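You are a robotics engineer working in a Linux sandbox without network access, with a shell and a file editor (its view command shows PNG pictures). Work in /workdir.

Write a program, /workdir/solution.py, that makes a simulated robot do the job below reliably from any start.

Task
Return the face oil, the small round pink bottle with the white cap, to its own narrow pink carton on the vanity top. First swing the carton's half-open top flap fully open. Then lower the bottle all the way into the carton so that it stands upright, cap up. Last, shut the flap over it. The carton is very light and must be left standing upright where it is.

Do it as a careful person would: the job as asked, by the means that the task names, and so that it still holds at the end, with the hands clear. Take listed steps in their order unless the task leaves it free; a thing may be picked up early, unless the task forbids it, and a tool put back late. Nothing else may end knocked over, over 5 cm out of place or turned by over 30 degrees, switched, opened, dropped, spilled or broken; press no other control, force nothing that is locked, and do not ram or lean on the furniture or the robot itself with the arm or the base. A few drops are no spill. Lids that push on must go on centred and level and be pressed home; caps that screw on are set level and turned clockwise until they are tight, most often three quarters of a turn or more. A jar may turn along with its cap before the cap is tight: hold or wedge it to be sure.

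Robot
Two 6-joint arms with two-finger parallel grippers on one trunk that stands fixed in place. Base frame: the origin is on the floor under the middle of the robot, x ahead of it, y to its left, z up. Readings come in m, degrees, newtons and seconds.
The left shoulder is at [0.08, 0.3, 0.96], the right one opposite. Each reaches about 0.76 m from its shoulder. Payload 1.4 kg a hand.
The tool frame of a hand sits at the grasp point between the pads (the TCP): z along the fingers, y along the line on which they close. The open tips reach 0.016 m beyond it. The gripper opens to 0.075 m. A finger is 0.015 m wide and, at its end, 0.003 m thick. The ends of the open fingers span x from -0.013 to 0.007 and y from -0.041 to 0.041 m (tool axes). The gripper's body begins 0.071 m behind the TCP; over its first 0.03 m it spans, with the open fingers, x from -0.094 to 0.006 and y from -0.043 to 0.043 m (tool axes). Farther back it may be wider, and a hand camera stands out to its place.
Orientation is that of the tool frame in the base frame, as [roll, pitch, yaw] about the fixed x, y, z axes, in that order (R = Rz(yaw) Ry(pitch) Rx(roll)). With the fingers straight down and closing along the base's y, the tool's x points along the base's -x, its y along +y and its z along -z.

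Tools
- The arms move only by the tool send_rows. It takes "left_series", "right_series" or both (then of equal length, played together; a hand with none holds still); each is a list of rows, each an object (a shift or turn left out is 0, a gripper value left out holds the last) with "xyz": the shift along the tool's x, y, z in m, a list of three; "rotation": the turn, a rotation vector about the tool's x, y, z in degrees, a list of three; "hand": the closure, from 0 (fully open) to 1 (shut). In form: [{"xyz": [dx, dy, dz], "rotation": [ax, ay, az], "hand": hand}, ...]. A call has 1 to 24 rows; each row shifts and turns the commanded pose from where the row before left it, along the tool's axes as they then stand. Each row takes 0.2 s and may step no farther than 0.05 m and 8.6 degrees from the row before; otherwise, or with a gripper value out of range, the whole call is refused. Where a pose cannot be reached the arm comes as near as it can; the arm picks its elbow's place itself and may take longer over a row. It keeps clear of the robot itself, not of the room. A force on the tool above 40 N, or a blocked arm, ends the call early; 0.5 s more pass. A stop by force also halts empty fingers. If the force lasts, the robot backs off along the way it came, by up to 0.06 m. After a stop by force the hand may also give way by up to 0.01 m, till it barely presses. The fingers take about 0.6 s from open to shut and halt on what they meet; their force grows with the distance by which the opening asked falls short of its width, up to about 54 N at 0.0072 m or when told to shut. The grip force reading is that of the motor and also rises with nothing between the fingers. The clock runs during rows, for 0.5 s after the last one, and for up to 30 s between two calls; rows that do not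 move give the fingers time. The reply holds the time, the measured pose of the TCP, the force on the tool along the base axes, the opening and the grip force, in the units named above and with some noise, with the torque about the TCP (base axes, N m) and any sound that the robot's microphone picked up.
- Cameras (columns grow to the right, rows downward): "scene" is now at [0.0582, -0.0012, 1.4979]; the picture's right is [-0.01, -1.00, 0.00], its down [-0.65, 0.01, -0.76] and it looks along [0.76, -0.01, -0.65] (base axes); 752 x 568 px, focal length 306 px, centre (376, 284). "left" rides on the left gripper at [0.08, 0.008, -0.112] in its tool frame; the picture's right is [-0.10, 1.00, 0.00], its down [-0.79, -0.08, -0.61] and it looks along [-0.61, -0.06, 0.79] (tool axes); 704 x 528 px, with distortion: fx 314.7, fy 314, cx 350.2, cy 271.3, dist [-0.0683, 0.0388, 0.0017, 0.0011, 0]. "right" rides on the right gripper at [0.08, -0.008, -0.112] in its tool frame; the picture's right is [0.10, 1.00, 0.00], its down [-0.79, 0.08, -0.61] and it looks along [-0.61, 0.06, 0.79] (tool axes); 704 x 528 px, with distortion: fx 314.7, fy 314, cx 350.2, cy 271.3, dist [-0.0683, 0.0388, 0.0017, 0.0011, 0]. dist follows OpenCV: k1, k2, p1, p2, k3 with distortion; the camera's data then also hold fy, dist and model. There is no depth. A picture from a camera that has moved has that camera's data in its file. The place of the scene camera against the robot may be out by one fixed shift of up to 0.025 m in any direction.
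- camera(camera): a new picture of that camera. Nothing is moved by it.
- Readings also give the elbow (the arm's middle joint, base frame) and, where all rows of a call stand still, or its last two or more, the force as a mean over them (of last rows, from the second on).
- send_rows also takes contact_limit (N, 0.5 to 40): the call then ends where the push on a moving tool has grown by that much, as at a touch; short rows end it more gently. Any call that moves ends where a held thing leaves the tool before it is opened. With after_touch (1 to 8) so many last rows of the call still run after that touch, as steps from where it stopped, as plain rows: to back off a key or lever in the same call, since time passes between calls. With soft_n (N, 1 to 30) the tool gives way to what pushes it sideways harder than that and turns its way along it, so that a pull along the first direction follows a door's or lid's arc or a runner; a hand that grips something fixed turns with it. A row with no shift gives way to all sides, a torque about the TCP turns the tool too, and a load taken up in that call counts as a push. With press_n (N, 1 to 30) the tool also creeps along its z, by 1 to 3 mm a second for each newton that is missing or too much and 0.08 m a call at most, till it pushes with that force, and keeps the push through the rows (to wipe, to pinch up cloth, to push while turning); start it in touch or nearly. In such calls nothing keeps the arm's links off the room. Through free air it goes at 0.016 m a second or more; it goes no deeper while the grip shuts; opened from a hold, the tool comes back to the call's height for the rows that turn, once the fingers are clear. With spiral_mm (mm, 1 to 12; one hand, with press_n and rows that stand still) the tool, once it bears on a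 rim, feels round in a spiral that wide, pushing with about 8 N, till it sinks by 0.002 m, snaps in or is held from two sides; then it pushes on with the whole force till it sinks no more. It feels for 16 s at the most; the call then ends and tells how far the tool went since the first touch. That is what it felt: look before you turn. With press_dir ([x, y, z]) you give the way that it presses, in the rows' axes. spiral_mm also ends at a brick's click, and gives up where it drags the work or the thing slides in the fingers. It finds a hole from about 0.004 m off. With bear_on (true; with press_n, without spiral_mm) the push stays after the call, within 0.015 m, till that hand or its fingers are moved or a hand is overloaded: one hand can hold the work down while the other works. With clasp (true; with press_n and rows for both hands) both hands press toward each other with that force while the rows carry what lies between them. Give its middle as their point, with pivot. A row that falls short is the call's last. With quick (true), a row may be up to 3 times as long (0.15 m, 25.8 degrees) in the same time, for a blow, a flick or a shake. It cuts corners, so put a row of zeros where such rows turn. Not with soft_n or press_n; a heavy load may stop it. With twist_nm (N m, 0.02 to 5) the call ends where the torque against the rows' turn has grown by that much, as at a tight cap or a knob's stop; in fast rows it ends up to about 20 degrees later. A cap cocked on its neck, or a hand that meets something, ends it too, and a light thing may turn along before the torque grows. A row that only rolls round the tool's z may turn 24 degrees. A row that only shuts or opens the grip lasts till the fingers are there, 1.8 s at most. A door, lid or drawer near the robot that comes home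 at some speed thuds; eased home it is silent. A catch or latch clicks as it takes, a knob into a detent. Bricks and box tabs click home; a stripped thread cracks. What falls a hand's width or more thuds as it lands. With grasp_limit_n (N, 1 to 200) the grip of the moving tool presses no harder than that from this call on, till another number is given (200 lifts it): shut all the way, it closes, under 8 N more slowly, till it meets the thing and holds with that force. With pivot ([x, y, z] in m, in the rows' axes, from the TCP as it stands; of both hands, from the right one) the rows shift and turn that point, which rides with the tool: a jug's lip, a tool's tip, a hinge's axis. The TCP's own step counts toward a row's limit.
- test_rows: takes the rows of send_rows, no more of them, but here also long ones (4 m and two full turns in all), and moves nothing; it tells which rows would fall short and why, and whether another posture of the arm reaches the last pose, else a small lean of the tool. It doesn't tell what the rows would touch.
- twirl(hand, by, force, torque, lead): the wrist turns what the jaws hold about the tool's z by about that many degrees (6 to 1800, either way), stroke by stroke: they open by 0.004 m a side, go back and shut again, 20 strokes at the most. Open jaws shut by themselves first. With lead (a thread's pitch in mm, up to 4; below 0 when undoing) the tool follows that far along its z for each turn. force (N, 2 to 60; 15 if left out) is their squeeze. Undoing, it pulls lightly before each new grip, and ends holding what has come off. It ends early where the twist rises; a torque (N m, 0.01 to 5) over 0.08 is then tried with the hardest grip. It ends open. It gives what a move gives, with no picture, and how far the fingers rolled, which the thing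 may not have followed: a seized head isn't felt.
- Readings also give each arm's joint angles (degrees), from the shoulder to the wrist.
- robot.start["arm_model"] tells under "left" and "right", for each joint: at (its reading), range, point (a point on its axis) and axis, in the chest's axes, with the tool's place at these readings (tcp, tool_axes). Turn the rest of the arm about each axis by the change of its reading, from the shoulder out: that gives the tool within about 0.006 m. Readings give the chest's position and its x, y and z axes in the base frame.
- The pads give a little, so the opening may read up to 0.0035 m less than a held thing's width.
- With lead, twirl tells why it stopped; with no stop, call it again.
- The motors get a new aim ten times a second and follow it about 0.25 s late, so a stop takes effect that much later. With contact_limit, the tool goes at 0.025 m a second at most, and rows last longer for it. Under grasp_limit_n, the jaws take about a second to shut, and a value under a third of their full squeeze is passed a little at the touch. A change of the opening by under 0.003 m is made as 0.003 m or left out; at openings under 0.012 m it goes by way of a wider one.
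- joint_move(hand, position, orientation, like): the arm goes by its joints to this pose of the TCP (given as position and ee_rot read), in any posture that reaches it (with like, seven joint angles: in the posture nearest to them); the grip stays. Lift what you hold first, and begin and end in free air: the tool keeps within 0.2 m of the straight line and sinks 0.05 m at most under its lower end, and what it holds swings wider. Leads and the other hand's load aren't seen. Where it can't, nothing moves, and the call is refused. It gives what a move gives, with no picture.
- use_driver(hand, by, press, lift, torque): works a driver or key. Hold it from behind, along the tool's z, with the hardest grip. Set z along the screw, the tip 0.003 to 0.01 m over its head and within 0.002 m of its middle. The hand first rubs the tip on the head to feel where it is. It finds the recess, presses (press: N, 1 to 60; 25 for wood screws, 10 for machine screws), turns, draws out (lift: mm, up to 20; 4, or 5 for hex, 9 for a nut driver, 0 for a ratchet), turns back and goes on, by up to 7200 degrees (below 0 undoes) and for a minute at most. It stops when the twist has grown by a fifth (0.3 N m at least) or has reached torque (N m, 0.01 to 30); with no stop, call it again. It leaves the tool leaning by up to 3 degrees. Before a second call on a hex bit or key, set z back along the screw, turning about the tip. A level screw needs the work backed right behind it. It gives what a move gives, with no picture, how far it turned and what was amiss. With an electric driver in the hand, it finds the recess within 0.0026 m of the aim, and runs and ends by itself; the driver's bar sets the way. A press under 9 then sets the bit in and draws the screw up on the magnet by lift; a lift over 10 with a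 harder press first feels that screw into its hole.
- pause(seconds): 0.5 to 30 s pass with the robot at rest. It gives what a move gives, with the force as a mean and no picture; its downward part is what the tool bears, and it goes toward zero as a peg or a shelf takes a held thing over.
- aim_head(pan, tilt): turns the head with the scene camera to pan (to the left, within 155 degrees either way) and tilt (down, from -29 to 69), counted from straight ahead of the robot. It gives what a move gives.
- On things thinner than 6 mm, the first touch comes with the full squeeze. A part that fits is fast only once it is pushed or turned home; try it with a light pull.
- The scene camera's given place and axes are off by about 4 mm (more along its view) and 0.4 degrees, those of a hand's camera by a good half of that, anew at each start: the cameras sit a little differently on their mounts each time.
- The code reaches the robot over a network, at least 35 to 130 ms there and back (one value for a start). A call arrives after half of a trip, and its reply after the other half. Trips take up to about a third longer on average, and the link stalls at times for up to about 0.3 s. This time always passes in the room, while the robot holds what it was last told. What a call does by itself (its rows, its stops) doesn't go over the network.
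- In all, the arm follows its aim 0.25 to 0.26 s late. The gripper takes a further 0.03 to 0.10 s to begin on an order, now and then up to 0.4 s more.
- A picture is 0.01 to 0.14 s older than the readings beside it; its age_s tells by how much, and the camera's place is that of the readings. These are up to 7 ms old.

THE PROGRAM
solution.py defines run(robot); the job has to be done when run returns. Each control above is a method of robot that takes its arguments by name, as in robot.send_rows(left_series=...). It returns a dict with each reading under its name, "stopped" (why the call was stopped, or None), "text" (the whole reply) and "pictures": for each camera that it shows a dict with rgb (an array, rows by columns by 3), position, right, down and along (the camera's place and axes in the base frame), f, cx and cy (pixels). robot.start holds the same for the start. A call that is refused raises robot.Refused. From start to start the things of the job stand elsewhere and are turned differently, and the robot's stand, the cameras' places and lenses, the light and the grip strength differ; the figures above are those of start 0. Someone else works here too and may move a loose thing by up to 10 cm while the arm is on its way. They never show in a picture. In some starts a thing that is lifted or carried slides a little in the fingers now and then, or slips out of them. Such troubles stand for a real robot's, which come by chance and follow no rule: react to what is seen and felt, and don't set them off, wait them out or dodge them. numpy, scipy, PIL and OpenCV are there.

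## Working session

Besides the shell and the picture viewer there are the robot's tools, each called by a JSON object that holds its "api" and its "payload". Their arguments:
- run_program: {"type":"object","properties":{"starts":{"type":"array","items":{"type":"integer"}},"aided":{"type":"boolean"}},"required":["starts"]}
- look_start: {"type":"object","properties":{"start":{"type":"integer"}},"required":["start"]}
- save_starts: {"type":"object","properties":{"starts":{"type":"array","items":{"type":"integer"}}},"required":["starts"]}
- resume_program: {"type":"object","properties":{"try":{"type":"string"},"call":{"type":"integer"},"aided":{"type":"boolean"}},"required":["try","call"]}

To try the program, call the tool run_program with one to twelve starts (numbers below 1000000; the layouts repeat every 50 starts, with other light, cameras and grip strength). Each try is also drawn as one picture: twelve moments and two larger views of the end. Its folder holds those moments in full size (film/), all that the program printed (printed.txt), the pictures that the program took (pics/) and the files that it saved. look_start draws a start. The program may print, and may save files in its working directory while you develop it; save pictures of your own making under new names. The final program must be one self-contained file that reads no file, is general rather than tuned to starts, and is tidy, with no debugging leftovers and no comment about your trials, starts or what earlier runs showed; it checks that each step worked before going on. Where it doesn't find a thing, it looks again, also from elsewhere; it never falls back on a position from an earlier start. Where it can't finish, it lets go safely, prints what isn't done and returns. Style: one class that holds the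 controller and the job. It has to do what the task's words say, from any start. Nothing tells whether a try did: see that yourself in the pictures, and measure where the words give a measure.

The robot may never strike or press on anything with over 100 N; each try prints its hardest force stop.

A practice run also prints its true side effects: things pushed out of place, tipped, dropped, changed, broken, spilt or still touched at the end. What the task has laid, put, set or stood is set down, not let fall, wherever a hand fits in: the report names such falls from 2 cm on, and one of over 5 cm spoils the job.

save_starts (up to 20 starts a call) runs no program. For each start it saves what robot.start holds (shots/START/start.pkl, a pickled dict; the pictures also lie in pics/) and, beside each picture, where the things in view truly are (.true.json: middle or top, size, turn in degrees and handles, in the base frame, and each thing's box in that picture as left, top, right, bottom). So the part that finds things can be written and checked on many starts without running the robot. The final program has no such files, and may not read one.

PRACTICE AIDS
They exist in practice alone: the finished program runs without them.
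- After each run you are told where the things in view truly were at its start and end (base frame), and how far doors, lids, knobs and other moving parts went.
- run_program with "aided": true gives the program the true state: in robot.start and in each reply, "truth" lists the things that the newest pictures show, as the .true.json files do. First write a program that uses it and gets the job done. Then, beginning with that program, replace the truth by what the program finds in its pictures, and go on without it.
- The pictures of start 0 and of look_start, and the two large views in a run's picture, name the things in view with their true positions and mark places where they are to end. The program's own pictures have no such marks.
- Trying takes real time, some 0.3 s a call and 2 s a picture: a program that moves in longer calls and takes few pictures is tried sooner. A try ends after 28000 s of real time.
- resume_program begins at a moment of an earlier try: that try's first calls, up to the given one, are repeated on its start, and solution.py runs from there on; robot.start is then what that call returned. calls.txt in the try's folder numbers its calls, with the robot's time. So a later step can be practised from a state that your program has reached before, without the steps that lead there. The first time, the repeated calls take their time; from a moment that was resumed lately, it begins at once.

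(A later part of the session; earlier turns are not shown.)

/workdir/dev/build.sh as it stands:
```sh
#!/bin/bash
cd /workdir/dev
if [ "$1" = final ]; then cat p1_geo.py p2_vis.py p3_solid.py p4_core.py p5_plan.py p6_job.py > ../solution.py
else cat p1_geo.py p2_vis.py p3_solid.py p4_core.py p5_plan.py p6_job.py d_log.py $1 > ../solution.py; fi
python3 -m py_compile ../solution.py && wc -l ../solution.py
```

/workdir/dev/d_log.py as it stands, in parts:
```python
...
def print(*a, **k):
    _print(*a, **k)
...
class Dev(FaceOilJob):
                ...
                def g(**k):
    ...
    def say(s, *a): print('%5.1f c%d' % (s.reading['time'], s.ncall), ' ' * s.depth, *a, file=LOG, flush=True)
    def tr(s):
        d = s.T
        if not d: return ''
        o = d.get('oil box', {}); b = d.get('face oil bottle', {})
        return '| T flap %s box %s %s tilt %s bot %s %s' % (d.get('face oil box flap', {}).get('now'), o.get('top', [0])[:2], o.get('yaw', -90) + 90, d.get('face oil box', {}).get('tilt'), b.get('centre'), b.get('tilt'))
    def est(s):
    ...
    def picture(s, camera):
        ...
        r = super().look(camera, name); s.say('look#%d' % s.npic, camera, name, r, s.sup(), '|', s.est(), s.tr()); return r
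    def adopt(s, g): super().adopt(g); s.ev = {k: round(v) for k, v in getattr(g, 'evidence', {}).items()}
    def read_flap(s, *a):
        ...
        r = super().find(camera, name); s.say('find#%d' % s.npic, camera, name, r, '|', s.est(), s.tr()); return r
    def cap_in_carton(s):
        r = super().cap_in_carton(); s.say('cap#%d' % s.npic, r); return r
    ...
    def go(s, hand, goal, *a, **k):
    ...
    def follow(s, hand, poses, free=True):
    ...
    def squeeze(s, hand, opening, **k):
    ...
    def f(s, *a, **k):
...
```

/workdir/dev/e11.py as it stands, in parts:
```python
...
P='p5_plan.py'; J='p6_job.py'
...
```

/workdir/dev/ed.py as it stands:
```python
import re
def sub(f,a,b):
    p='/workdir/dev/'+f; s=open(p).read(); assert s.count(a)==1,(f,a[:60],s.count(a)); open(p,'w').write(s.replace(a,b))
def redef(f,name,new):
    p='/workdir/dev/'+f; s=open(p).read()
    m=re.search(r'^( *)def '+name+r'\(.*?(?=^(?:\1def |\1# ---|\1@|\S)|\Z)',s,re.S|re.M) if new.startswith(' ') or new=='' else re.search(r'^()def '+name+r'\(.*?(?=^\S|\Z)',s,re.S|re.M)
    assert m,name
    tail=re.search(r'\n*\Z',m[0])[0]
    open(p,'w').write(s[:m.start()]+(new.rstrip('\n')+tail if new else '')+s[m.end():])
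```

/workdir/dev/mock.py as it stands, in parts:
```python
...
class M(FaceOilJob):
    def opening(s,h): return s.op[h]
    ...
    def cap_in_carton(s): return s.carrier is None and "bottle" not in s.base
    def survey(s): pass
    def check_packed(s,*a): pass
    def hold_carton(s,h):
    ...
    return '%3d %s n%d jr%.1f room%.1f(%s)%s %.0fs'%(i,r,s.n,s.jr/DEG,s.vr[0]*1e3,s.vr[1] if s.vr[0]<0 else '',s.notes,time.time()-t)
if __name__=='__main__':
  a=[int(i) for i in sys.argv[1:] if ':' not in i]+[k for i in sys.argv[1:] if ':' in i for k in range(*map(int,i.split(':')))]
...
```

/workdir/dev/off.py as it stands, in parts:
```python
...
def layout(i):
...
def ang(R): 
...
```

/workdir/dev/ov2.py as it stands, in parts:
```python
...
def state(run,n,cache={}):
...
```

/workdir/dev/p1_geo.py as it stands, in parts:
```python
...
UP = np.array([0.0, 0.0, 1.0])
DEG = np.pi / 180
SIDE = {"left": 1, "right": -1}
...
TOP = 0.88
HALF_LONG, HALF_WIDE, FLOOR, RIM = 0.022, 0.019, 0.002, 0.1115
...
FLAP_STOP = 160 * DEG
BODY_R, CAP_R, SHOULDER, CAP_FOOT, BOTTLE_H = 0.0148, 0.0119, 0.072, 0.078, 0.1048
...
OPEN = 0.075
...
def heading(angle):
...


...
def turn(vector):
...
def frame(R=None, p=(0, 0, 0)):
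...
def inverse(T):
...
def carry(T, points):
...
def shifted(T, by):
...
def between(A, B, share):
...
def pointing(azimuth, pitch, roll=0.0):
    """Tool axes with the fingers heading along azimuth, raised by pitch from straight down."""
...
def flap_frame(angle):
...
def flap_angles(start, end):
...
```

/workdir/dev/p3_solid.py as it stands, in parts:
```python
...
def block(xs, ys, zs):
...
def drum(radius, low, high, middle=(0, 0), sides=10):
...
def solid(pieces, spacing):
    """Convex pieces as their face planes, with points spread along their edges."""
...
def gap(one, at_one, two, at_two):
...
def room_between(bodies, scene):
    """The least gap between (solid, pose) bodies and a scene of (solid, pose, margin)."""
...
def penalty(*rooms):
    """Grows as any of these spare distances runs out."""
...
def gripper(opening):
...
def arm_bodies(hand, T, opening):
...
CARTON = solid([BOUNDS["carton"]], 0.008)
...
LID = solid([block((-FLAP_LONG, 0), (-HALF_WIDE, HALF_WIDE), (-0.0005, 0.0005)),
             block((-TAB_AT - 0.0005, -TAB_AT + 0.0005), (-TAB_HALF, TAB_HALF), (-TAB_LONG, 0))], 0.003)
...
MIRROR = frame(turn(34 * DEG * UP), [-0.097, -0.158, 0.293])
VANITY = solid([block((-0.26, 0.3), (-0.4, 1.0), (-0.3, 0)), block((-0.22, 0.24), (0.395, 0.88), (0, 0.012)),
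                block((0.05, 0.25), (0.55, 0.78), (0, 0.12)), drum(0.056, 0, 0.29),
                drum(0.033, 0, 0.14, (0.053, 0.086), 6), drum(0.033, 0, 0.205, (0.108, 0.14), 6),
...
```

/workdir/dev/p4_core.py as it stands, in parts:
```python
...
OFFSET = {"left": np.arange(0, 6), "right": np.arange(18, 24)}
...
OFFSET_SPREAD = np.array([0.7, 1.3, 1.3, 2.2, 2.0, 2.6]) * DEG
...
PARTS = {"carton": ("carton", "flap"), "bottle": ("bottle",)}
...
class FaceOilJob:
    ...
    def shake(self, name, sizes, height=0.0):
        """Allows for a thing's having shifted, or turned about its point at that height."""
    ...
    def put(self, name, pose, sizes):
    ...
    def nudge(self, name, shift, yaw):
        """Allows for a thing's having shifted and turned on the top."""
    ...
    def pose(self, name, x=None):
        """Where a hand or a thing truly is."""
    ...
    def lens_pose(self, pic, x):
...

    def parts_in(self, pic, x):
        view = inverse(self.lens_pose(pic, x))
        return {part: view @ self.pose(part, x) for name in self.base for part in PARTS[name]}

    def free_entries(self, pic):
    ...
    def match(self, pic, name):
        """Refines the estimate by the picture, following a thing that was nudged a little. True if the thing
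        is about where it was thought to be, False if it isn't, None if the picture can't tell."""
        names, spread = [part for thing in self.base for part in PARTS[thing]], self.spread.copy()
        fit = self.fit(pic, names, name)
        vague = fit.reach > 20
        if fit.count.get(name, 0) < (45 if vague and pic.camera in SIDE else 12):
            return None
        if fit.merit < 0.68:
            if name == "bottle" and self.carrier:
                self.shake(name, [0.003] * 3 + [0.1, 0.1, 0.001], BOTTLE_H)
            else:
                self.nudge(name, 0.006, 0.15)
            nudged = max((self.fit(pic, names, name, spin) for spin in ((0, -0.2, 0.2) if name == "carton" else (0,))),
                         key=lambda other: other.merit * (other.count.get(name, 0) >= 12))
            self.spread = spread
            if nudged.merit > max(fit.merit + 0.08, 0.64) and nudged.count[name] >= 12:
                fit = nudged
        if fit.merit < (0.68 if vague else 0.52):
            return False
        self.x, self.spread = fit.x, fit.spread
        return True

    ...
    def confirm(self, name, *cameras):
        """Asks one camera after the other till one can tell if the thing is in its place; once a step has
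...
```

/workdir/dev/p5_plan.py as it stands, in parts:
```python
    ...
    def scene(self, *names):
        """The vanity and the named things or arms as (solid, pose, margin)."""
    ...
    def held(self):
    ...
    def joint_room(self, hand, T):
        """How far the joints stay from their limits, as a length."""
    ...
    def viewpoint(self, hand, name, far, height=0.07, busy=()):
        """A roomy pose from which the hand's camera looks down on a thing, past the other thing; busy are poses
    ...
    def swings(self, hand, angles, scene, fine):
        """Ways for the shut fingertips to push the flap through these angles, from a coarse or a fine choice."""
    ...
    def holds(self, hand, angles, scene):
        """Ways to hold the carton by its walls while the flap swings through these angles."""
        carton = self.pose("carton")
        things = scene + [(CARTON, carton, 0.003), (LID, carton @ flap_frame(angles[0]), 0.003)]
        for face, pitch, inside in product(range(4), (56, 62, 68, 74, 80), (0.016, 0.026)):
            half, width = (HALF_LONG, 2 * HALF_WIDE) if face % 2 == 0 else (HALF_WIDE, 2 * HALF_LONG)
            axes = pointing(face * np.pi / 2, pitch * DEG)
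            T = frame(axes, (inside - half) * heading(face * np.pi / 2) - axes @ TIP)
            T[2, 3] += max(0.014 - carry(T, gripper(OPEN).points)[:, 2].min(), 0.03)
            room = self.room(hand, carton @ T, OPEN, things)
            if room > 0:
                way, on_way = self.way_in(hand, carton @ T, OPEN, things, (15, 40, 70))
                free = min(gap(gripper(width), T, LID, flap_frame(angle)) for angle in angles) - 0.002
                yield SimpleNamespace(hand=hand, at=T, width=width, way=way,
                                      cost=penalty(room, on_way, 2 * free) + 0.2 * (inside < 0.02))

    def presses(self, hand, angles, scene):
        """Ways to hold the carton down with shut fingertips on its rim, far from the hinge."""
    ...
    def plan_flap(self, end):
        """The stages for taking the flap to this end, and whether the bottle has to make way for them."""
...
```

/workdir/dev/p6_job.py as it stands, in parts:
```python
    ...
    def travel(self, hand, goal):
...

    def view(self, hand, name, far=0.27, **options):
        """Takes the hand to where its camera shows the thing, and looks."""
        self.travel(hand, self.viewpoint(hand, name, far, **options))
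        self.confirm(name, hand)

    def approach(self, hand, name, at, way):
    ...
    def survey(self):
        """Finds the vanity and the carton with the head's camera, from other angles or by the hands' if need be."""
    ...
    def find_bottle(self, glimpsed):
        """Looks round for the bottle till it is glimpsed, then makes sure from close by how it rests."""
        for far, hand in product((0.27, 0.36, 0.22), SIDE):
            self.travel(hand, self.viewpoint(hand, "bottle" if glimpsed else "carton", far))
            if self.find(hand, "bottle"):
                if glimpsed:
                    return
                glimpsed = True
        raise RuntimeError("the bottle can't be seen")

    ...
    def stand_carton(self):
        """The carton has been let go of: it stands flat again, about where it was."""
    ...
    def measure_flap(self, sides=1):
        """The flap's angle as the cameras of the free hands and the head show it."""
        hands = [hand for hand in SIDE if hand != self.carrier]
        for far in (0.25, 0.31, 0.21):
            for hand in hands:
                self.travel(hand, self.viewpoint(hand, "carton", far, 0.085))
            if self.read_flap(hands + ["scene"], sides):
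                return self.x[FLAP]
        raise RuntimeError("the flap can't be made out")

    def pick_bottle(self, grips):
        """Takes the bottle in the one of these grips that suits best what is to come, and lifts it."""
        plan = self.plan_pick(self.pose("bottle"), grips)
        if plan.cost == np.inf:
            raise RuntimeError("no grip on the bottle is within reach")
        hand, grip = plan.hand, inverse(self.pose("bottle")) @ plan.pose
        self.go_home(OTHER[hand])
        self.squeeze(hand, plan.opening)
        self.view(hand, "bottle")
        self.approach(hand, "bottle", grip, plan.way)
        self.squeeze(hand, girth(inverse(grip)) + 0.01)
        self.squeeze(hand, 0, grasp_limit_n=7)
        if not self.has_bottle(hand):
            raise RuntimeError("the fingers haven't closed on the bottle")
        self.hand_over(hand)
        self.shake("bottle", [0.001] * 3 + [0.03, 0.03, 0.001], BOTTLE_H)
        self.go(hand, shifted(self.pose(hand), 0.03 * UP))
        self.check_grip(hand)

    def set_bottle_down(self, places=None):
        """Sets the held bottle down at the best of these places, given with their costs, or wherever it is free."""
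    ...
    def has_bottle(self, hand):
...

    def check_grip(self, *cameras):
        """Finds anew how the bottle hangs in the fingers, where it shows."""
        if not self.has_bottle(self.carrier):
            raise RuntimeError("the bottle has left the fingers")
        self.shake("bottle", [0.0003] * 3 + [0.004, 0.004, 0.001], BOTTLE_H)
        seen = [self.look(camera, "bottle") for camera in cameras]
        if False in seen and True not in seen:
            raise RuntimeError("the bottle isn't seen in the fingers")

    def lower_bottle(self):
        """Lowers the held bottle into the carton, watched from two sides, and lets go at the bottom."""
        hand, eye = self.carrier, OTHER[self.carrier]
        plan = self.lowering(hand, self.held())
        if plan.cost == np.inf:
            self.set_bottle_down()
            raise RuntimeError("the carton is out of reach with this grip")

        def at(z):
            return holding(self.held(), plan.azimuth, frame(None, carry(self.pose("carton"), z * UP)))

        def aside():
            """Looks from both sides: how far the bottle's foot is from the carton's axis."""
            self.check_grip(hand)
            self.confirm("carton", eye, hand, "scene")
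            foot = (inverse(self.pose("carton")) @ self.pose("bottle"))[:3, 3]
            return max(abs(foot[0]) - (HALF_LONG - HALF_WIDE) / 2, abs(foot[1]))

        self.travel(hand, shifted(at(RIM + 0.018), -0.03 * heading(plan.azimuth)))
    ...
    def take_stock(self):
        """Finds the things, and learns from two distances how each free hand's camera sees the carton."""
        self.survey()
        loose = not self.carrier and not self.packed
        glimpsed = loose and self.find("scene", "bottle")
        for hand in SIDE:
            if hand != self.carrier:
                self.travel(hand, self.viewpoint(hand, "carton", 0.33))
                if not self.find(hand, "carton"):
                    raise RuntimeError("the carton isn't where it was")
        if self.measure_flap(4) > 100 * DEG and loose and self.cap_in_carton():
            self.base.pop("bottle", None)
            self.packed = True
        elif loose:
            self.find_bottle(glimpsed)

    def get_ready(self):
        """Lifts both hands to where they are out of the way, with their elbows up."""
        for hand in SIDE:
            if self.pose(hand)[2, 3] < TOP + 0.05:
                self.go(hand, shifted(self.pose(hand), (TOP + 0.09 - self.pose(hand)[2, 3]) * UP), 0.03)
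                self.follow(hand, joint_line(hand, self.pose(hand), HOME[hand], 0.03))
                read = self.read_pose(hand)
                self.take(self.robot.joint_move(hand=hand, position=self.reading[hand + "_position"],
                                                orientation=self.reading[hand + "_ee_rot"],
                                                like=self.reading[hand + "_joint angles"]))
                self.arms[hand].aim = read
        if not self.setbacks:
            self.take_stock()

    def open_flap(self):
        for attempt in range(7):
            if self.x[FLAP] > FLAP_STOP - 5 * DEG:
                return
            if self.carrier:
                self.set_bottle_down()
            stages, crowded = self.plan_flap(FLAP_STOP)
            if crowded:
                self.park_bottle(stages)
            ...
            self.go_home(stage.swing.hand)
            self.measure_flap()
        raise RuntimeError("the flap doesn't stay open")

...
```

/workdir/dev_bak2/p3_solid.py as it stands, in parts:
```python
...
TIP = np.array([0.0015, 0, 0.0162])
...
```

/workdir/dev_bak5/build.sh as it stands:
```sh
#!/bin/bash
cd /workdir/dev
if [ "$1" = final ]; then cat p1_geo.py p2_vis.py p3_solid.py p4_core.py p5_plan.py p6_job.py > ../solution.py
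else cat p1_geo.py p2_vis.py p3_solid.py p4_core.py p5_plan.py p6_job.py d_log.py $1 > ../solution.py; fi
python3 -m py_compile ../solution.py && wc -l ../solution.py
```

View /workdir/m.png

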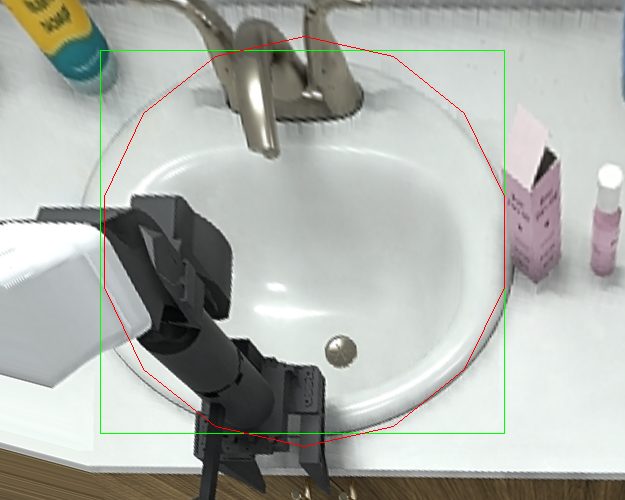

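```bash
cd /workdir/dev; cat > e14.py <<'EOF'
from ed import *
sub('p3_solid.py', '''VANITY = solid([block((-0.26, 0.3), (-0.4, 1.0), (-0.3, 0)), block((-0.22, 0.24), (0.395, 0.88), (0, 0.012)),
''', '''BASIN = np.vstack([drum(1, z, z, sides=16)[::2] * [half, half + 0.033, 1] + [0, 0.645, 0]
                   for half, z in ((0.223, 0), (0.205, 0.015))])
VANITY = solid([block((-0.26, 0.3), (-0.4, 1.0), (-0.3, 0)), BASIN,
''')
sub('p5_plan.py', '''        for face, pitch, inside in product(range(4), (56, 62, 68, 74, 80), (0.016, 0.026)):''',
 '''        for face, pitch, inside, above in product(range(4), (56, 62, 68, 74, 80), (0.016, 0.026), (0.014, 0.028)):''')
sub('p5_plan.py', '''max(0.014 - carry(T, gripper(OPEN).points)[:, 2].min(), 0.03)''', '''max(above - carry(T, gripper(OPEN).points)[:, 2].min(), 0.016 + above)''')
sub('p5_plan.py', '''                yield SimpleNamespace(hand=hand, at=T, width=width, way=way,
                                      cost=penalty(room, on_way, 2 * free) + 0.2 * (inside < 0.02))''',
'''                yield SimpleNamespace(hand=hand, at=T, width=width, way=way,
                                      cost=penalty(room, on_way, 2 * free) + 0.2 * (inside < 0.02))''')
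sub('p6_job.py', '''                self.go(hand, shifted(self.pose(hand), (TOP + 0.09 - self.pose(hand)[2, 3]) * UP), 0.03)
''', '''                back = shifted(self.pose(hand), [-0.03, 0, 0])
                raised = shifted(back, (TOP + 0.09 - back[2, 3]) * UP)
                self.follow(hand, [between(self.pose(hand), back, 0.5), back, between(back, raised, 0.5), raised])
''')
sub('p6_job.py', '''    def view(self, hand, name, far=0.27, **options):
        """Takes the hand to where its camera shows the thing, and looks."""
        self.travel(hand, self.viewpoint(hand, name, far, **options))
        self.confirm(name, hand)
''', '''    def face(self, hand, name, far, **options):
        """Takes the hand to where its camera shows the thing, and parts its fingers to clear the view."""
        self.travel(hand, self.viewpoint(hand, name, far, **options))
        if self.opening(hand) < 0.03:
            self.squeeze(hand, OPEN)

    def view(self, hand, name, far=0.27, **options):
        self.face(hand, name, far, **options)
        self.confirm(name, hand)
''')
s=open('p6_job.py').read()
s=s.replace('''self.travel(hand, self.viewpoint(hand, "bottle" if glimpsed else "carton", far))''','''self.face(hand, "bottle" if glimpsed else "carton", far)''')
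s=s.replace('''self.travel(hand, self.viewpoint(hand, "carton", far, 0.085))''','''self.face(hand, "carton", far, height=0.085)''')
s=s.replace('''self.travel(hand, self.viewpoint(hand, "carton", 0.33))''','''self.face(hand, "carton", 0.33)''')
open('p6_job.py','w').write(s)
redef('p6_job.py', 'check_grip', '''    def check_grip(self, *cameras):
        """Finds anew how the bottle hangs in the fingers, from what the cameras show together: as it did, or
        having slid or swung in them. A camera that looks from the side tells the swing best, and goes first."""
        if not self.has_bottle(self.carrier):
            raise RuntimeError("the bottle has left the fingers")
        pics, guesses = [self.picture(camera) for camera in cameras], []
        for swing in (None, 0, -8, 8, -18, 18, -30, 30):
            guess, fits = self.guess(), []
            if swing is None:
                guess.shake("bottle", [0.0003] * 3 + [0.004, 0.004, 0.001], BOTTLE_H)
            else:
                about_tips = frame(None, TIP) @ frame(turn([0, swing * DEG, 0])) @ frame(None, -TIP)
                guess.put("bottle", about_tips @ self.held(), [1e-4] * 6)
                guess.shake("bottle", [0.002, 0.002, 0.003, 0.07, 0.07, 0.001], BOTTLE_H)
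            for pic in pics:
                fit = guess.fit(pic, guess.part_names(), "bottle")
                guess.x, guess.spread = fit.x, fit.spread
                fits += [fit.support["bottle"]] if fit.count.get("bottle", 0) >= 12 else []
            guess.support = np.mean(fits) if fits else 0.6 * (swing is None)
            guesses.append((guess.support + (0.12 if len(fits) > 1 else 0.22) * (swing is None), guess))
            if guesses[0][0] > 0.85:
                break
        best = max(guesses, key=lambda entry: entry[0])[1]
        if best.support < 0.45:
            raise RuntimeError("the bottle isn't seen in the fingers")
        self.adopt(best)
''')
sub('p6_job.py', '''            self.check_grip(hand)
            self.confirm("carton", eye, hand, "scene")
''', '''            self.confirm("carton", eye, hand, "scene")
            self.check_grip(eye, hand)
''')
sub('p4_core.py', '''    def parts_in(self, pic, x):
        view = inverse(self.lens_pose(pic, x))
        return {part: view @ self.pose(part, x) for name in self.base for part in PARTS[name]}
''', '''    def part_names(self):
        return [part for name in self.base for part in PARTS[name]]

    def parts_in(self, pic, x):
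        view = inverse(self.lens_pose(pic, x))
        return {part: view @ self.pose(part, x) for part in self.part_names()}
''')
sub('p4_core.py', '''names, spread = [part for thing in self.base for part in PARTS[thing]], self.spread.copy()''', '''names, spread = self.part_names(), self.spread.copy()''')
sub('p4_core.py', '''            if name == "bottle" and self.carrier:
                self.shake(name, [0.003] * 3 + [0.1, 0.1, 0.001], BOTTLE_H)
            else:
                self.nudge(name, 0.006, 0.15)
''', '''            self.nudge(name, 0.006, 0.15)
''')
sub('d_log.py', '''    def cap_in_carton(s):''', '''    def check_grip(s, *a):
        s.fits.clear(); super().check_grip(*a); s.say('grip#%d' % s.npic, ' '.join('%.2f/%d' % (f.support.get('bottle', 0), f.count.get('bottle', 0)) for f in s.fits[:6]), 'n%d' % len(s.fits), '|', s.est(), s.tr())
    def cap_in_carton(s):''')
sub('mock.py', '''    def survey(s): pass''', '''    def survey(s): pass
    def check_grip(s,*a): pass''')
EOF
python3 e14.py; ./build.sh; grep -n 'viewpoint' p6_job.py; cat > t27.py <<'EOF'
# offline check_grip on logged picture pairs: run:n_eye:n_own
from ov2 import *
for a in sys.argv[1:]:
    run,ne,no=a.split(':'); s,po,e=state(run,int(no)); s2,pe,e2=state(run,int(ne))
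    pics={pe.camera:pe,po.camera:po}; s.picture=lambda c:pics[c]
    def rep(): B=s.pose('bottle'); C=s.pose('carton'); t=e['truth']; return ((carry(B,[0,0,.0425])-t['face oil bottle']['centre'])[:2]*1e3-(C[:2,3]-t['oil box']['top'][:2])*1e3).round(1), round(np.arccos(B[2,2])/DEG,1), t['face oil bottle']['tilt']
    b=rep(); t=time.time()
    try: s.check_grip(pe.camera,po.camera); print(a,b,'->',rep(),'%.1fs'%(time.time()-t))
    except RuntimeError as x: print(a,b,x)
EOF
python3 t27.py 030_start116:35:34 030_start116:37:36 030_start116:39:38 030_start116:41:40 030_start111:35:34 030_start111:39:38 030_start111:43:42 030_start111:45:44 030_start111:47:46; python3 v.py 030_start116 103 135 'squeeze' | cut -c1-150
```

```text
1805 ../solution.py
22:        self.travel(hand, self.viewpoint(hand, name, far, **options))
246:        self.travel(hand, self.viewpoint(hand, "carton", 0.3))
321:            self.travel(hand, self.viewpoint(hand, "carton", 0.3))
325:            self.travel(hand, self.viewpoint(hand, "carton", 0.3))
030_start116:35:34 (array([0.1, 0.4]), np.float64(0.7), 1) -> (array([-0. ,  0.3]), np.float64(0.9), 1) 2.3s
030_start116:37:36 (array([-2.9,  2.5]), np.float64(0.2), 2) -> (array([0.1, 0.2]), np.float64(2.2), 2) 1.9s
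030_start116:39:38 (array([-3.7,  3.2]), np.float64(0.5), 2) -> (array([-0.4,  0.9]), np.float64(1.3), 2) 2.5s
030_start116:41:40 (array([-3.4,  2.2]), np.float64(0.5), 2) -> (array([0.2, 0.2]), np.float64(1.4), 2) 2.6s
030_start111:35:34 (array([0.2, 1.5]), np.float64(1.2), 1) -> (array([0.3, 1.5]), np.float64(1.4), 1) 0.3s
030_start111:39:38 (array([-0.5,  1.4]), np.float64(0.9), 1) -> (array([-0.3,  1.3]), np.float64(1.0), 1) 0.3s
030_start111:43:42 (array([-0.4,  3. ]), np.float64(1.4), 1) -> (array([-0.1,  2. ]), np.float64(1.4), 1) 0.3s
030_start111:45:44 (array([-2. ,  0.9]), np.float64(1.0), 0) -> (array([-1.3,  1. ]), np.float64(0.9), 0) 2.3s
030_start111:47:46 (array([-2.6,  0.4]), np.float64(0.3), 4) -> (array([-3.6,  2.3]), np.float64(2.2), 4) 1.9s
c103 #43 R carton False b.38/48 c.29/137 f.37/21 su 6.1* fl 161/160 box-0+4 +1° @589,135,24 t2 bot-4+7-1 z107 t1/3
While lowering the bottle into the carton: the carton isn't where it was.
c103 >> recover
c104 go L [0.587 .1411 1.12 ] miss [-0. .1 .8] F [-5.7, .8, -4.5]
c105 go L [0.5732 .1411 1.1584] miss [-0.2 .7 -0.5] F [-6.4, 2.6, -5.5]
c105 route L 1 [0.28 .27 1.08] (-10 30 0) doubt .0016
c106 route R 1 [ .28 -0.27 1.08] (10 30 0) doubt .0007
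c109 find#44 scene c fl 161/160 box-0+4 -0° @589,135,25 t0 bot-4+1+3 z100 t29/27
c109 route R 1 [0.454 .037 1.062] (40 50 0) doubt .0040
c111 find#45 R c fl 161/160 box-0+4 -0° @589,135,25 t0 bot-4+1+3 z100 t29/27
c111 route R 1 [0.499 .075 1.026] (40 62 0) doubt .0010
c114 read_flap#47 True {'carton': 101, 'flap': 25} fl 159/160 box-0+4 -0° @589,135,25 t0 bot-4+1+3 z100 t28/27
c114 >> pack_bottle
c114 >> open_flap
c114 >> lower_bottle
c114 route L 1 [0.558 .148 1.118] (-17 60 -1) doubt .0024
c115 route R 1 [0.533 .044 1.051] (64 62 0) doubt .0005
c117 #48 R c b.73/26 c.80/152 f.68/40 su 2.1 fl 159/160 box-0+4 -0° @589,135,25 t0 bot-0+5+6 z125 t0/1
c118 #49 L b b.68/116 c.34/36 f.73/45 su 2.0 fl 159/160 box+0+3 -0° @589,135,25 t0 bot+0+4-1 z125 t0/1
c119 #50 R c b.77/31 c.79/152 f.69/40 su .5 fl 159/160 box+0+3 -0° @589,135,25 t0 bot+0+4-1 z125 t0/1
c120 go L [0.5868 .1393 1.1138] miss [-0.9 -0.7 -2.5] F [-6.7, 1.6, -5.3]
c121 #51 L b b.68/117 c.47/2 f.80/47 su 1.4 fl 159/160 box+0+4 -0° @589,135,25 t0 bot-1+4-1 z124 t0/0
c122 #52 R c b.74/30 c.75/152 f.70/34 su 1.3 fl 159/160 box+0+4 -0° @589,135,25 t0 bot-0+4-2 z124 t0/0
c123 go L [0.5865 .1395 1.1069] miss [ 1. 1.3 -5.4] F [7.3, -3.1, 3.3]
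c124 #53 L b b.71/117 c.65/19 f.73/49 su 1.3 fl 159/160 box+0+4 -0° @589,135,25 t0 bot-1+4+0 z114 t1/0
c125 #54 R c b.78/32 c.77/141 f.70/33 su .6 fl 159/160 box+0+4 -0° @589,135,25 t0 bot-0+4-0 z114 t1/0
c126 go L [0.5863 .1396 1.1059] miss [ .5 -0.1 -3.3] F [10.6, -2.0, 3.6]
c127 #55 L b b.72/117 c.64/19 f.78/52 su 2.0 fl 159/160 box+0+4 -0° @589,135,25 t0 bot-0+5-1 z115 t0/0
c128 #56 R c b.82/34 c.79/140 f.66/33 su .6 fl 159/160 box+0+4 -0° @589,135,25 t0 bot+0+5-1 z115 t0/0
c129 go L [0.5862 .1396 1.092 ] miss [-0.5 -1. -1.5] F [5.8, -2.1, 2.6]
c130 #57 L b b.75/118 c.42/64 f.77/51 su 1.0 fl 159/160 box+0+4 -0° @589,135,25 t0 bot+0+4-0 z103 t0/0
c131 #58 R c b.72/40 c.78/139 f.76/33 su .6 fl 159/160 box+0+4 -0° @589,135,25 t0 bot+1+4-0 z103 t0/0
c132 go L [0.5863 .1395 1.0649] miss [-0.9 -1.2 -0.1] F [5.3, -1.5, 2.0]
c133 #59 L b b.68/87 c.65/131 f.79/49 su 3.7 fl 159/160 box+0+4 -0° @589,135,25 t0 bot-2+4+1 z77 t0/0
c134 #60 R c b.48/37 c.80/140 f.74/33 su 2.2 fl 159/160 box+0+4 -0° @589,135,25 t0 bot-1+4+1 z77 t0/0
c135 go L [0.5856 .14 1.038 ] miss [ .1 -0.9 1.4] F [1.1, -0.6, 1.5]
```

```bash
cd /workdir/dev; cat > e15.py <<'EOF'
from ed import *
redef('p6_job.py', 'check_grip', '''    def check_grip(self, *cameras):
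        """Finds anew how the bottle hangs in the fingers, from what the cameras show together: as it did, or
        having slid or swung in them. A camera that looks from the side tells a swing best, and goes first."""
        if not self.has_bottle(self.carrier):
            raise RuntimeError("the bottle has left the fingers")
        pics, guesses = [self.picture(camera) for camera in cameras], []
        for swing in (None, 0, -8, 8, -18, 18, -30, 30):
            guess, supports = self.guess(), []
            if swing is None:
                guess.evidence = 7
                guess.shake("bottle", [0.0003] * 3 + [0.004, 0.004, 0.001], BOTTLE_H)
            else:
                guess.evidence, R = -abs(swing) / 5, turn([0, swing * DEG, 0])
                guess.put("bottle", frame(R, TIP - R @ TIP) @ self.held(), [1e-4] * 6)
                guess.shake("bottle", [0.002, 0.002, 0.003, 0.07, 0.07, 0.001], BOTTLE_H)
            for pic in pics:
                fit = guess.fit(pic, guess.part_names(), "bottle")
                guess.x, guess.spread = fit.x, fit.spread
                supports.append(fit.support.get("bottle", 1))
                guess.evidence += (supports[-1] - 0.45) * min(fit.count.get("bottle", 0), 50)
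            guesses.append(guess)
            if swing is None and min(supports) > 0.68:
                break
        best = max(guesses, key=lambda guess: guess.evidence)
        if best.evidence < 3:
            raise RuntimeError("the bottle isn't seen in the fingers")
        self.adopt(best)
''')
sub('d_log.py', '''s.ev = {k: round(v) for k, v in getattr(g, 'evidence', {}).items()}''', '''e = getattr(g, 'evidence', {}); s.ev = {k: round(v) for k, v in e.items()} if isinstance(e, dict) else round(e)''')
sub('d_log.py', ''''n%d' % len(s.fits), '|', s.est(), s.tr())
    def cap''', ''''n%d e%s' % (len(s.fits), s.ev), '|', s.est(), s.tr())
    def cap''')
sub('p6_job.py', '''            self.travel(hand, self.viewpoint(hand, "carton", 0.3))
            self.measure_flap()
''', '''            self.measure_flap()
''')
EOF
python3 e15.py; ./build.sh; python3 t27.py 030_start116:35:34 030_start116:37:36 030_start116:39:38 030_start116:41:40 030_start111:43:42 030_start111:45:44 030_start111:47:46  030_start111:49:48; grep -n 'def shut_flap' -A14 p6_job.py;  python3 mock.py 13 9
```

```text
1805 ../solution.py
030_start116:35:34 (array([0.1, 0.4]), np.float64(0.7), 1) -> (array([-0. ,  0.3]), np.float64(0.9), 1) 2.1s
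030_start116:37:36 (array([-2.9,  2.5]), np.float64(0.2), 2) -> (array([0.1, 0.2]), np.float64(2.2), 2) 1.8s
030_start116:39:38 (array([-3.7,  3.2]), np.float64(0.5), 2) -> (array([-0.4,  0.9]), np.float64(1.3), 2) 0.3s
030_start116:41:40 (array([-3.4,  2.2]), np.float64(0.5), 2) -> (array([0.2, 0.2]), np.float64(1.4), 2) 0.3s
030_start111:43:42 (array([-0.4,  3. ]), np.float64(1.4), 1) -> (array([-0.1,  2. ]), np.float64(1.4), 1) 0.3s
030_start111:45:44 (array([-2. ,  0.9]), np.float64(1.0), 0) -> (array([-1.3,  1. ]), np.float64(0.9), 0) 2.0s
030_start111:47:46 (array([-2.6,  0.4]), np.float64(0.3), 4) -> (array([-3.6,  2.3]), np.float64(2.2), 4) 1.7s
030_start111:49:48 (array([-2.2, -0.1]), np.float64(0.3), 4) -> (array([-1.5,  2. ]), np.float64(0.4), 4) 2.1s
316:    def shut_flap(self):
317-        for attempt in range(5):
318-            if self.x[FLAP] < 2.5 * DEG:
319-                return
320-            stages, _ = self.plan_flap(0)
321-            hand, eye = stages[0].swing.hand, OTHER[stages[0].swing.hand]
322-            self.travel(hand, self.viewpoint(hand, "carton", 0.3))
323-            self.view(eye, "carton", 0.25, height=0.085, busy=stages[0].swing.poses[::-2])
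324-            self.push_flap(stages[0], (0.003 + 0.002 * attempt) * (len(stages) == 1))
325-            self.stand_carton()
326-            self.measure_flap()
327-        raise RuntimeError("the flap doesn't stay shut")
328-
329-    def draw_back(self):
330-        """Lets go of the carton and takes both hands out of the way."""
 13 FAIL open_flap RuntimeError("the hands can't get at the flap") @plan_flap < open_flap n8 jr10.4 room15.6() finf finf finf finf 166s
  9 ok n67 jr8.5 room3.7() f3.9 drop14 f1.4 9s
```

```bash
cd /workdir/dev; python3 - <<'EOF'
from ed import *
sub('p6_job.py', '''            self.stand_carton()
            self.measure_flap()
''', '''            self.stand_carton()
            self.travel(hand, self.viewpoint(hand, "carton", 0.3))
            self.measure_flap()
''')
EOF
./build.sh; cat lib.py; grep '^ *13 ' mock.out; cat > t28.py <<'EOF'
from off import *
import sys
s=layout(int(sys.argv[1])); C=s.pose('carton'); print(C[:2,3],np.arctan2(C[1,0],C[0,0])/DEG,s.scene()[0][1][:2,3])
sc=s.scene()
for a,b in ((45,160),(45,102),(102,160),(45,84),(84,120),(120,160)):
    A=flap_angles(a*DEG,b*DEG)
    for h in SIDE:
        H=[k for k in s.holds(h,A,sc) if k.cost<np.inf]; P=[k for k in s.presses(h,A,sc) if k.cost<np.inf]; S=list(s.swings(h,A,sc,False))
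        f=lambda L,w:'%d %s'%(len(L),'%.1f%s'%(min(L,key=cost_of).cost,ang(C[:3,:3]@w(min(L,key=cost_of)))) if L else '')
        print(a,b,h,'holds',f(H,lambda k:k.at[:3,:3]),'press',f(P,lambda k:k.at[:3,:3]),'swings',f(S,lambda k:k.axes))
EOF
python3 t28.py 13
```

```text
1806 ../solution.py
exec(''.join(open('/workdir/dev/'+f).read() for f in ('p1_geo.py','p2_vis.py','p3_solid.py','p4_core.py','p5_plan.py','p6_job.py')))
np.set_printoptions(linewidth=200,suppress=True)
 13 ok n77 jr2.9 room2.0(open) f4.5 f1.3 drop16 f1.4 25s
[0.581 0.015] 139.0 [ 0.585 -0.35 ]
45 160 left holds 0  press 3 1.4(  16 86  40) swings 7 1.4(  25 84  40)
45 160 right holds 3 0.8(  49 68   0) press 23 0.8(  40 86  40) swings 67 0.6(  40 84  40)
45 102 left holds 0  press 3 1.4(  16 86  40) swings 10 1.4(  25 84  40)
45 102 right holds 4 0.8(  49 68   0) press 23 0.8(  40 86  40) swings 82 0.6(  40 84  40)
102 160 left holds 0  press 46 0.3(  16 74   0) swings 175 0.3( -20 58   0)
102 160 right holds 3 0.8(  49 68   0) press 161 0.2(  58 86   0) swings 212 0.1(  58 84   0)
45 84 left holds 0  press 3 1.4(  16 86  40) swings 14 1.1(  16 97  80)
45 84 right holds 4 0.8(  49 68   0) press 23 0.8(  40 86  40) swings 102 0.6(  40 84  40)
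84 120 left holds 0  press 35 0.4(  16 86   0) swings 54 0.4( -20 58  40)
84 120 right holds 4 0.7(  49 68   0) press 146 0.2(  67 86   0) swings 194 0.1(  49 71   0)
120 160 left holds 0  press 57 0.3(   7 74   0) swings 297 0.2( -29 58   0)
120 160 right holds 4 0.8(  49 68   0) press 169 0.2(  58 86   0) swings 279 0.1(  58 84   0)
```

```bash
cd /workdir/dev; cat > t29.py <<'EOF'
from off import *
s=layout(13); C=s.pose('carton'); sc=s.scene(); hand='left'; face=2
for pitch in (50,56,62,68,74,80):
  for inside in (.016,):
    for above in (.014,.021,.028):
        half,width=HALF_LONG,2*HALF_WIDE; axes=pointing(face*np.pi/2,pitch*DEG)
        T=frame(axes,(inside-half)*heading(face*np.pi/2)-axes@TIP); T[2,3]+=max(above-carry(T,gripper(OPEN).points)[:,2].min(),.016+above)
        B=arm_bodies(hand,C@T,OPEN)
        print(pitch,inside,above,'z%.0f'%(carry(T,TIP)[2]*1e3),'joint %.1f'%(s.joint_room(hand,C@T)/.04/DEG),'van',[round(room_between([b],sc)*1e3,1) for b in B],'carton %.1f lid %.1f'%(gap(*B[0],CARTON,C)*1e3,gap(*B[0],LID,C@flap_frame(45*DEG))*1e3),'free',[round(gap(gripper(width),T,LID,flap_frame(a*DEG))*1e3) for a in (84,102,120,140,160)])
EOF
python3 t29.py
```

```text
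50 0.016 0.014 z30 joint 46.6 van [np.float64(8.3), np.float64(88.8), np.float64(147.2)] carton 10.6 lid 10.1 free [-11, -19, -18, -19, -18]
50 0.016 0.021 z37 joint 45.6 van [np.float64(14.9), np.float64(88.8), np.float64(155.0)] carton 15.1 lid 14.6 free [-10, -19, -18, -18, -18]
50 0.016 0.028 z44 joint 44.5 van [np.float64(21.9), np.float64(88.8), np.float64(154.2)] carton 18.5 lid 18.5 free [-5, -15, -19, -19, -19]
56 0.016 0.014 z32 joint 55.7 van [np.float64(-5.0), np.float64(84.6), np.float64(139.8)] carton 17.7 lid 17.2 free [-2, -11, -19, -18, -19]
56 0.016 0.021 z39 joint 54.8 van [np.float64(2.0), np.float64(84.7), np.float64(148.2)] carton 18.5 lid 18.5 free [0, -10, -18, -19, -19]
56 0.016 0.028 z46 joint 53.9 van [np.float64(9.0), np.float64(85.6), np.float64(149.1)] carton 18.5 lid 18.5 free [0, -6, -14, -18, -19]
62 0.016 0.014 z48 joint 62.0 van [np.float64(-5.0), np.float64(84.9), np.float64(124.2)] carton 18.5 lid 18.5 free [5, 0, -6, -12, -13]
62 0.016 0.021 z55 joint 61.2 van [np.float64(2.0), np.float64(88.3), np.float64(133.1)] carton 18.5 lid 18.5 free [4, 0, -3, -9, -10]
62 0.016 0.028 z62 joint 60.3 van [np.float64(9.0), np.float64(91.7), np.float64(142.1)] carton 18.5 lid 18.5 free [2, 1, 0, -5, -6]
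68 0.016 0.014 z64 joint 64.5 van [np.float64(-5.0), np.float64(82.8), np.float64(117.6)] carton 18.5 lid 18.5 free [7, 6, 0, 0, -2]
68 0.016 0.021 z71 joint 64.5 van [np.float64(2.0), np.float64(85.6), np.float64(116.7)] carton 18.5 lid 18.5 free [2, 3, 0, 0, 0]
68 0.016 0.028 z78 joint 64.5 van [np.float64(9.0), np.float64(92.1), np.float64(124.2)] carton 18.5 lid 18.5 free [0, 0, 0, 0, 0]
74 0.016 0.014 z79 joint 55.7 van [np.float64(-5.0), np.float64(86.5), np.float64(119.9)] carton 18.5 lid 18.5 free [3, 2, 2, 0, 0]
74 0.016 0.021 z86 joint 57.1 van [np.float64(2.0), np.float64(93.3), np.float64(127.8)] carton 18.5 lid 18.5 free [0, 0, 0, 0, 0]
74 0.016 0.028 z93 joint 58.5 van [np.float64(9.0), np.float64(100.0), np.float64(132.1)] carton 18.5 lid 18.5 free [0, 0, 0, 0, 0]
80 0.016 0.014 z93 joint 46.1 van [np.float64(-5.0), np.float64(93.1), np.float64(100.3)] carton 18.5 lid 18.5 free [0, 0, 0, 0, 0]
80 0.016 0.021 z100 joint 47.6 van [np.float64(2.0), np.float64(100.0), np.float64(108.4)] carton 18.5 lid 18.5 free [0, 0, 0, 0, 0]
80 0.016 0.028 z107 joint 49.0 van [np.float64(9.0), np.float64(106.9), np.float64(116.5)] carton 18.5 lid 18.5 free [0, 0, 0, 0, 0]
```

```bash
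cd /workdir/dev; sed -i 's/(0.016, 0.026), (0.014, 0.028)):/(0.016, 0.026), (0.014, 0.022)):/' p5_plan.py; ./build.sh; cat > t30.py <<'EOF'
# flap planning under perturbed estimates
from off import *
import sys
from multiprocessing import Pool
def one(i):
    s=layout(i%50); g=np.random.default_rng(i); t=time.time()
    if i>=50:
        d=np.r_[g.normal(0,.006,2),0]
        for n in ('carton','bottle'): s.put(n,shifted(s.pose(n),d)@frame(turn(g.normal(0,.02)*UP)),[1e-3]*6)
        s.roll.pixel=s.roll.pixel+g.normal(0,3,2)
        for h in SIDE: s.x[OFFSET[h]]=g.normal(0,1,6)*OFFSET_SPREAD
    try: st,cr=s.plan_flap(FLAP_STOP); o=' '.join('%.0f:%.1f%s'%(k.swing.reach/DEG,k.cost,'g' if k.hold.width else 'p') for k in st)+' PARK'*cr
    except RuntimeError: o='FAIL'
    return '%d %s %.0fs'%(i,o,time.time()-t)
if __name__=='__main__':
  a=[int(i) for i in sys.argv[1:] if ':' not in i]+[k for i in sys.argv[1:] if ':' in i for k in range(*map(int,i.split(':')))]
  with Pool(2) as P:
    for o in P.imap(one,a): print(o,flush=True)
EOF
timeout 560 python3 t30.py 13 63 113 163 213 263
```

```text
1806 ../solution.py
13 84:2.6g 160:1.0p 13s
63 84:2.6g 160:1.6p 28s
113 84:2.6g 160:0.9p 13s
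163 84:2.7g 160:1.0p 13s
213 84:2.6g 160:1.1p 18s
263 84:2.6g 160:1.0p 14s
```

```bash
cd /workdir/dev; nohup python3 t30.py 0:150 > t30.out 2>&1 &
```

```text
(no output)
```

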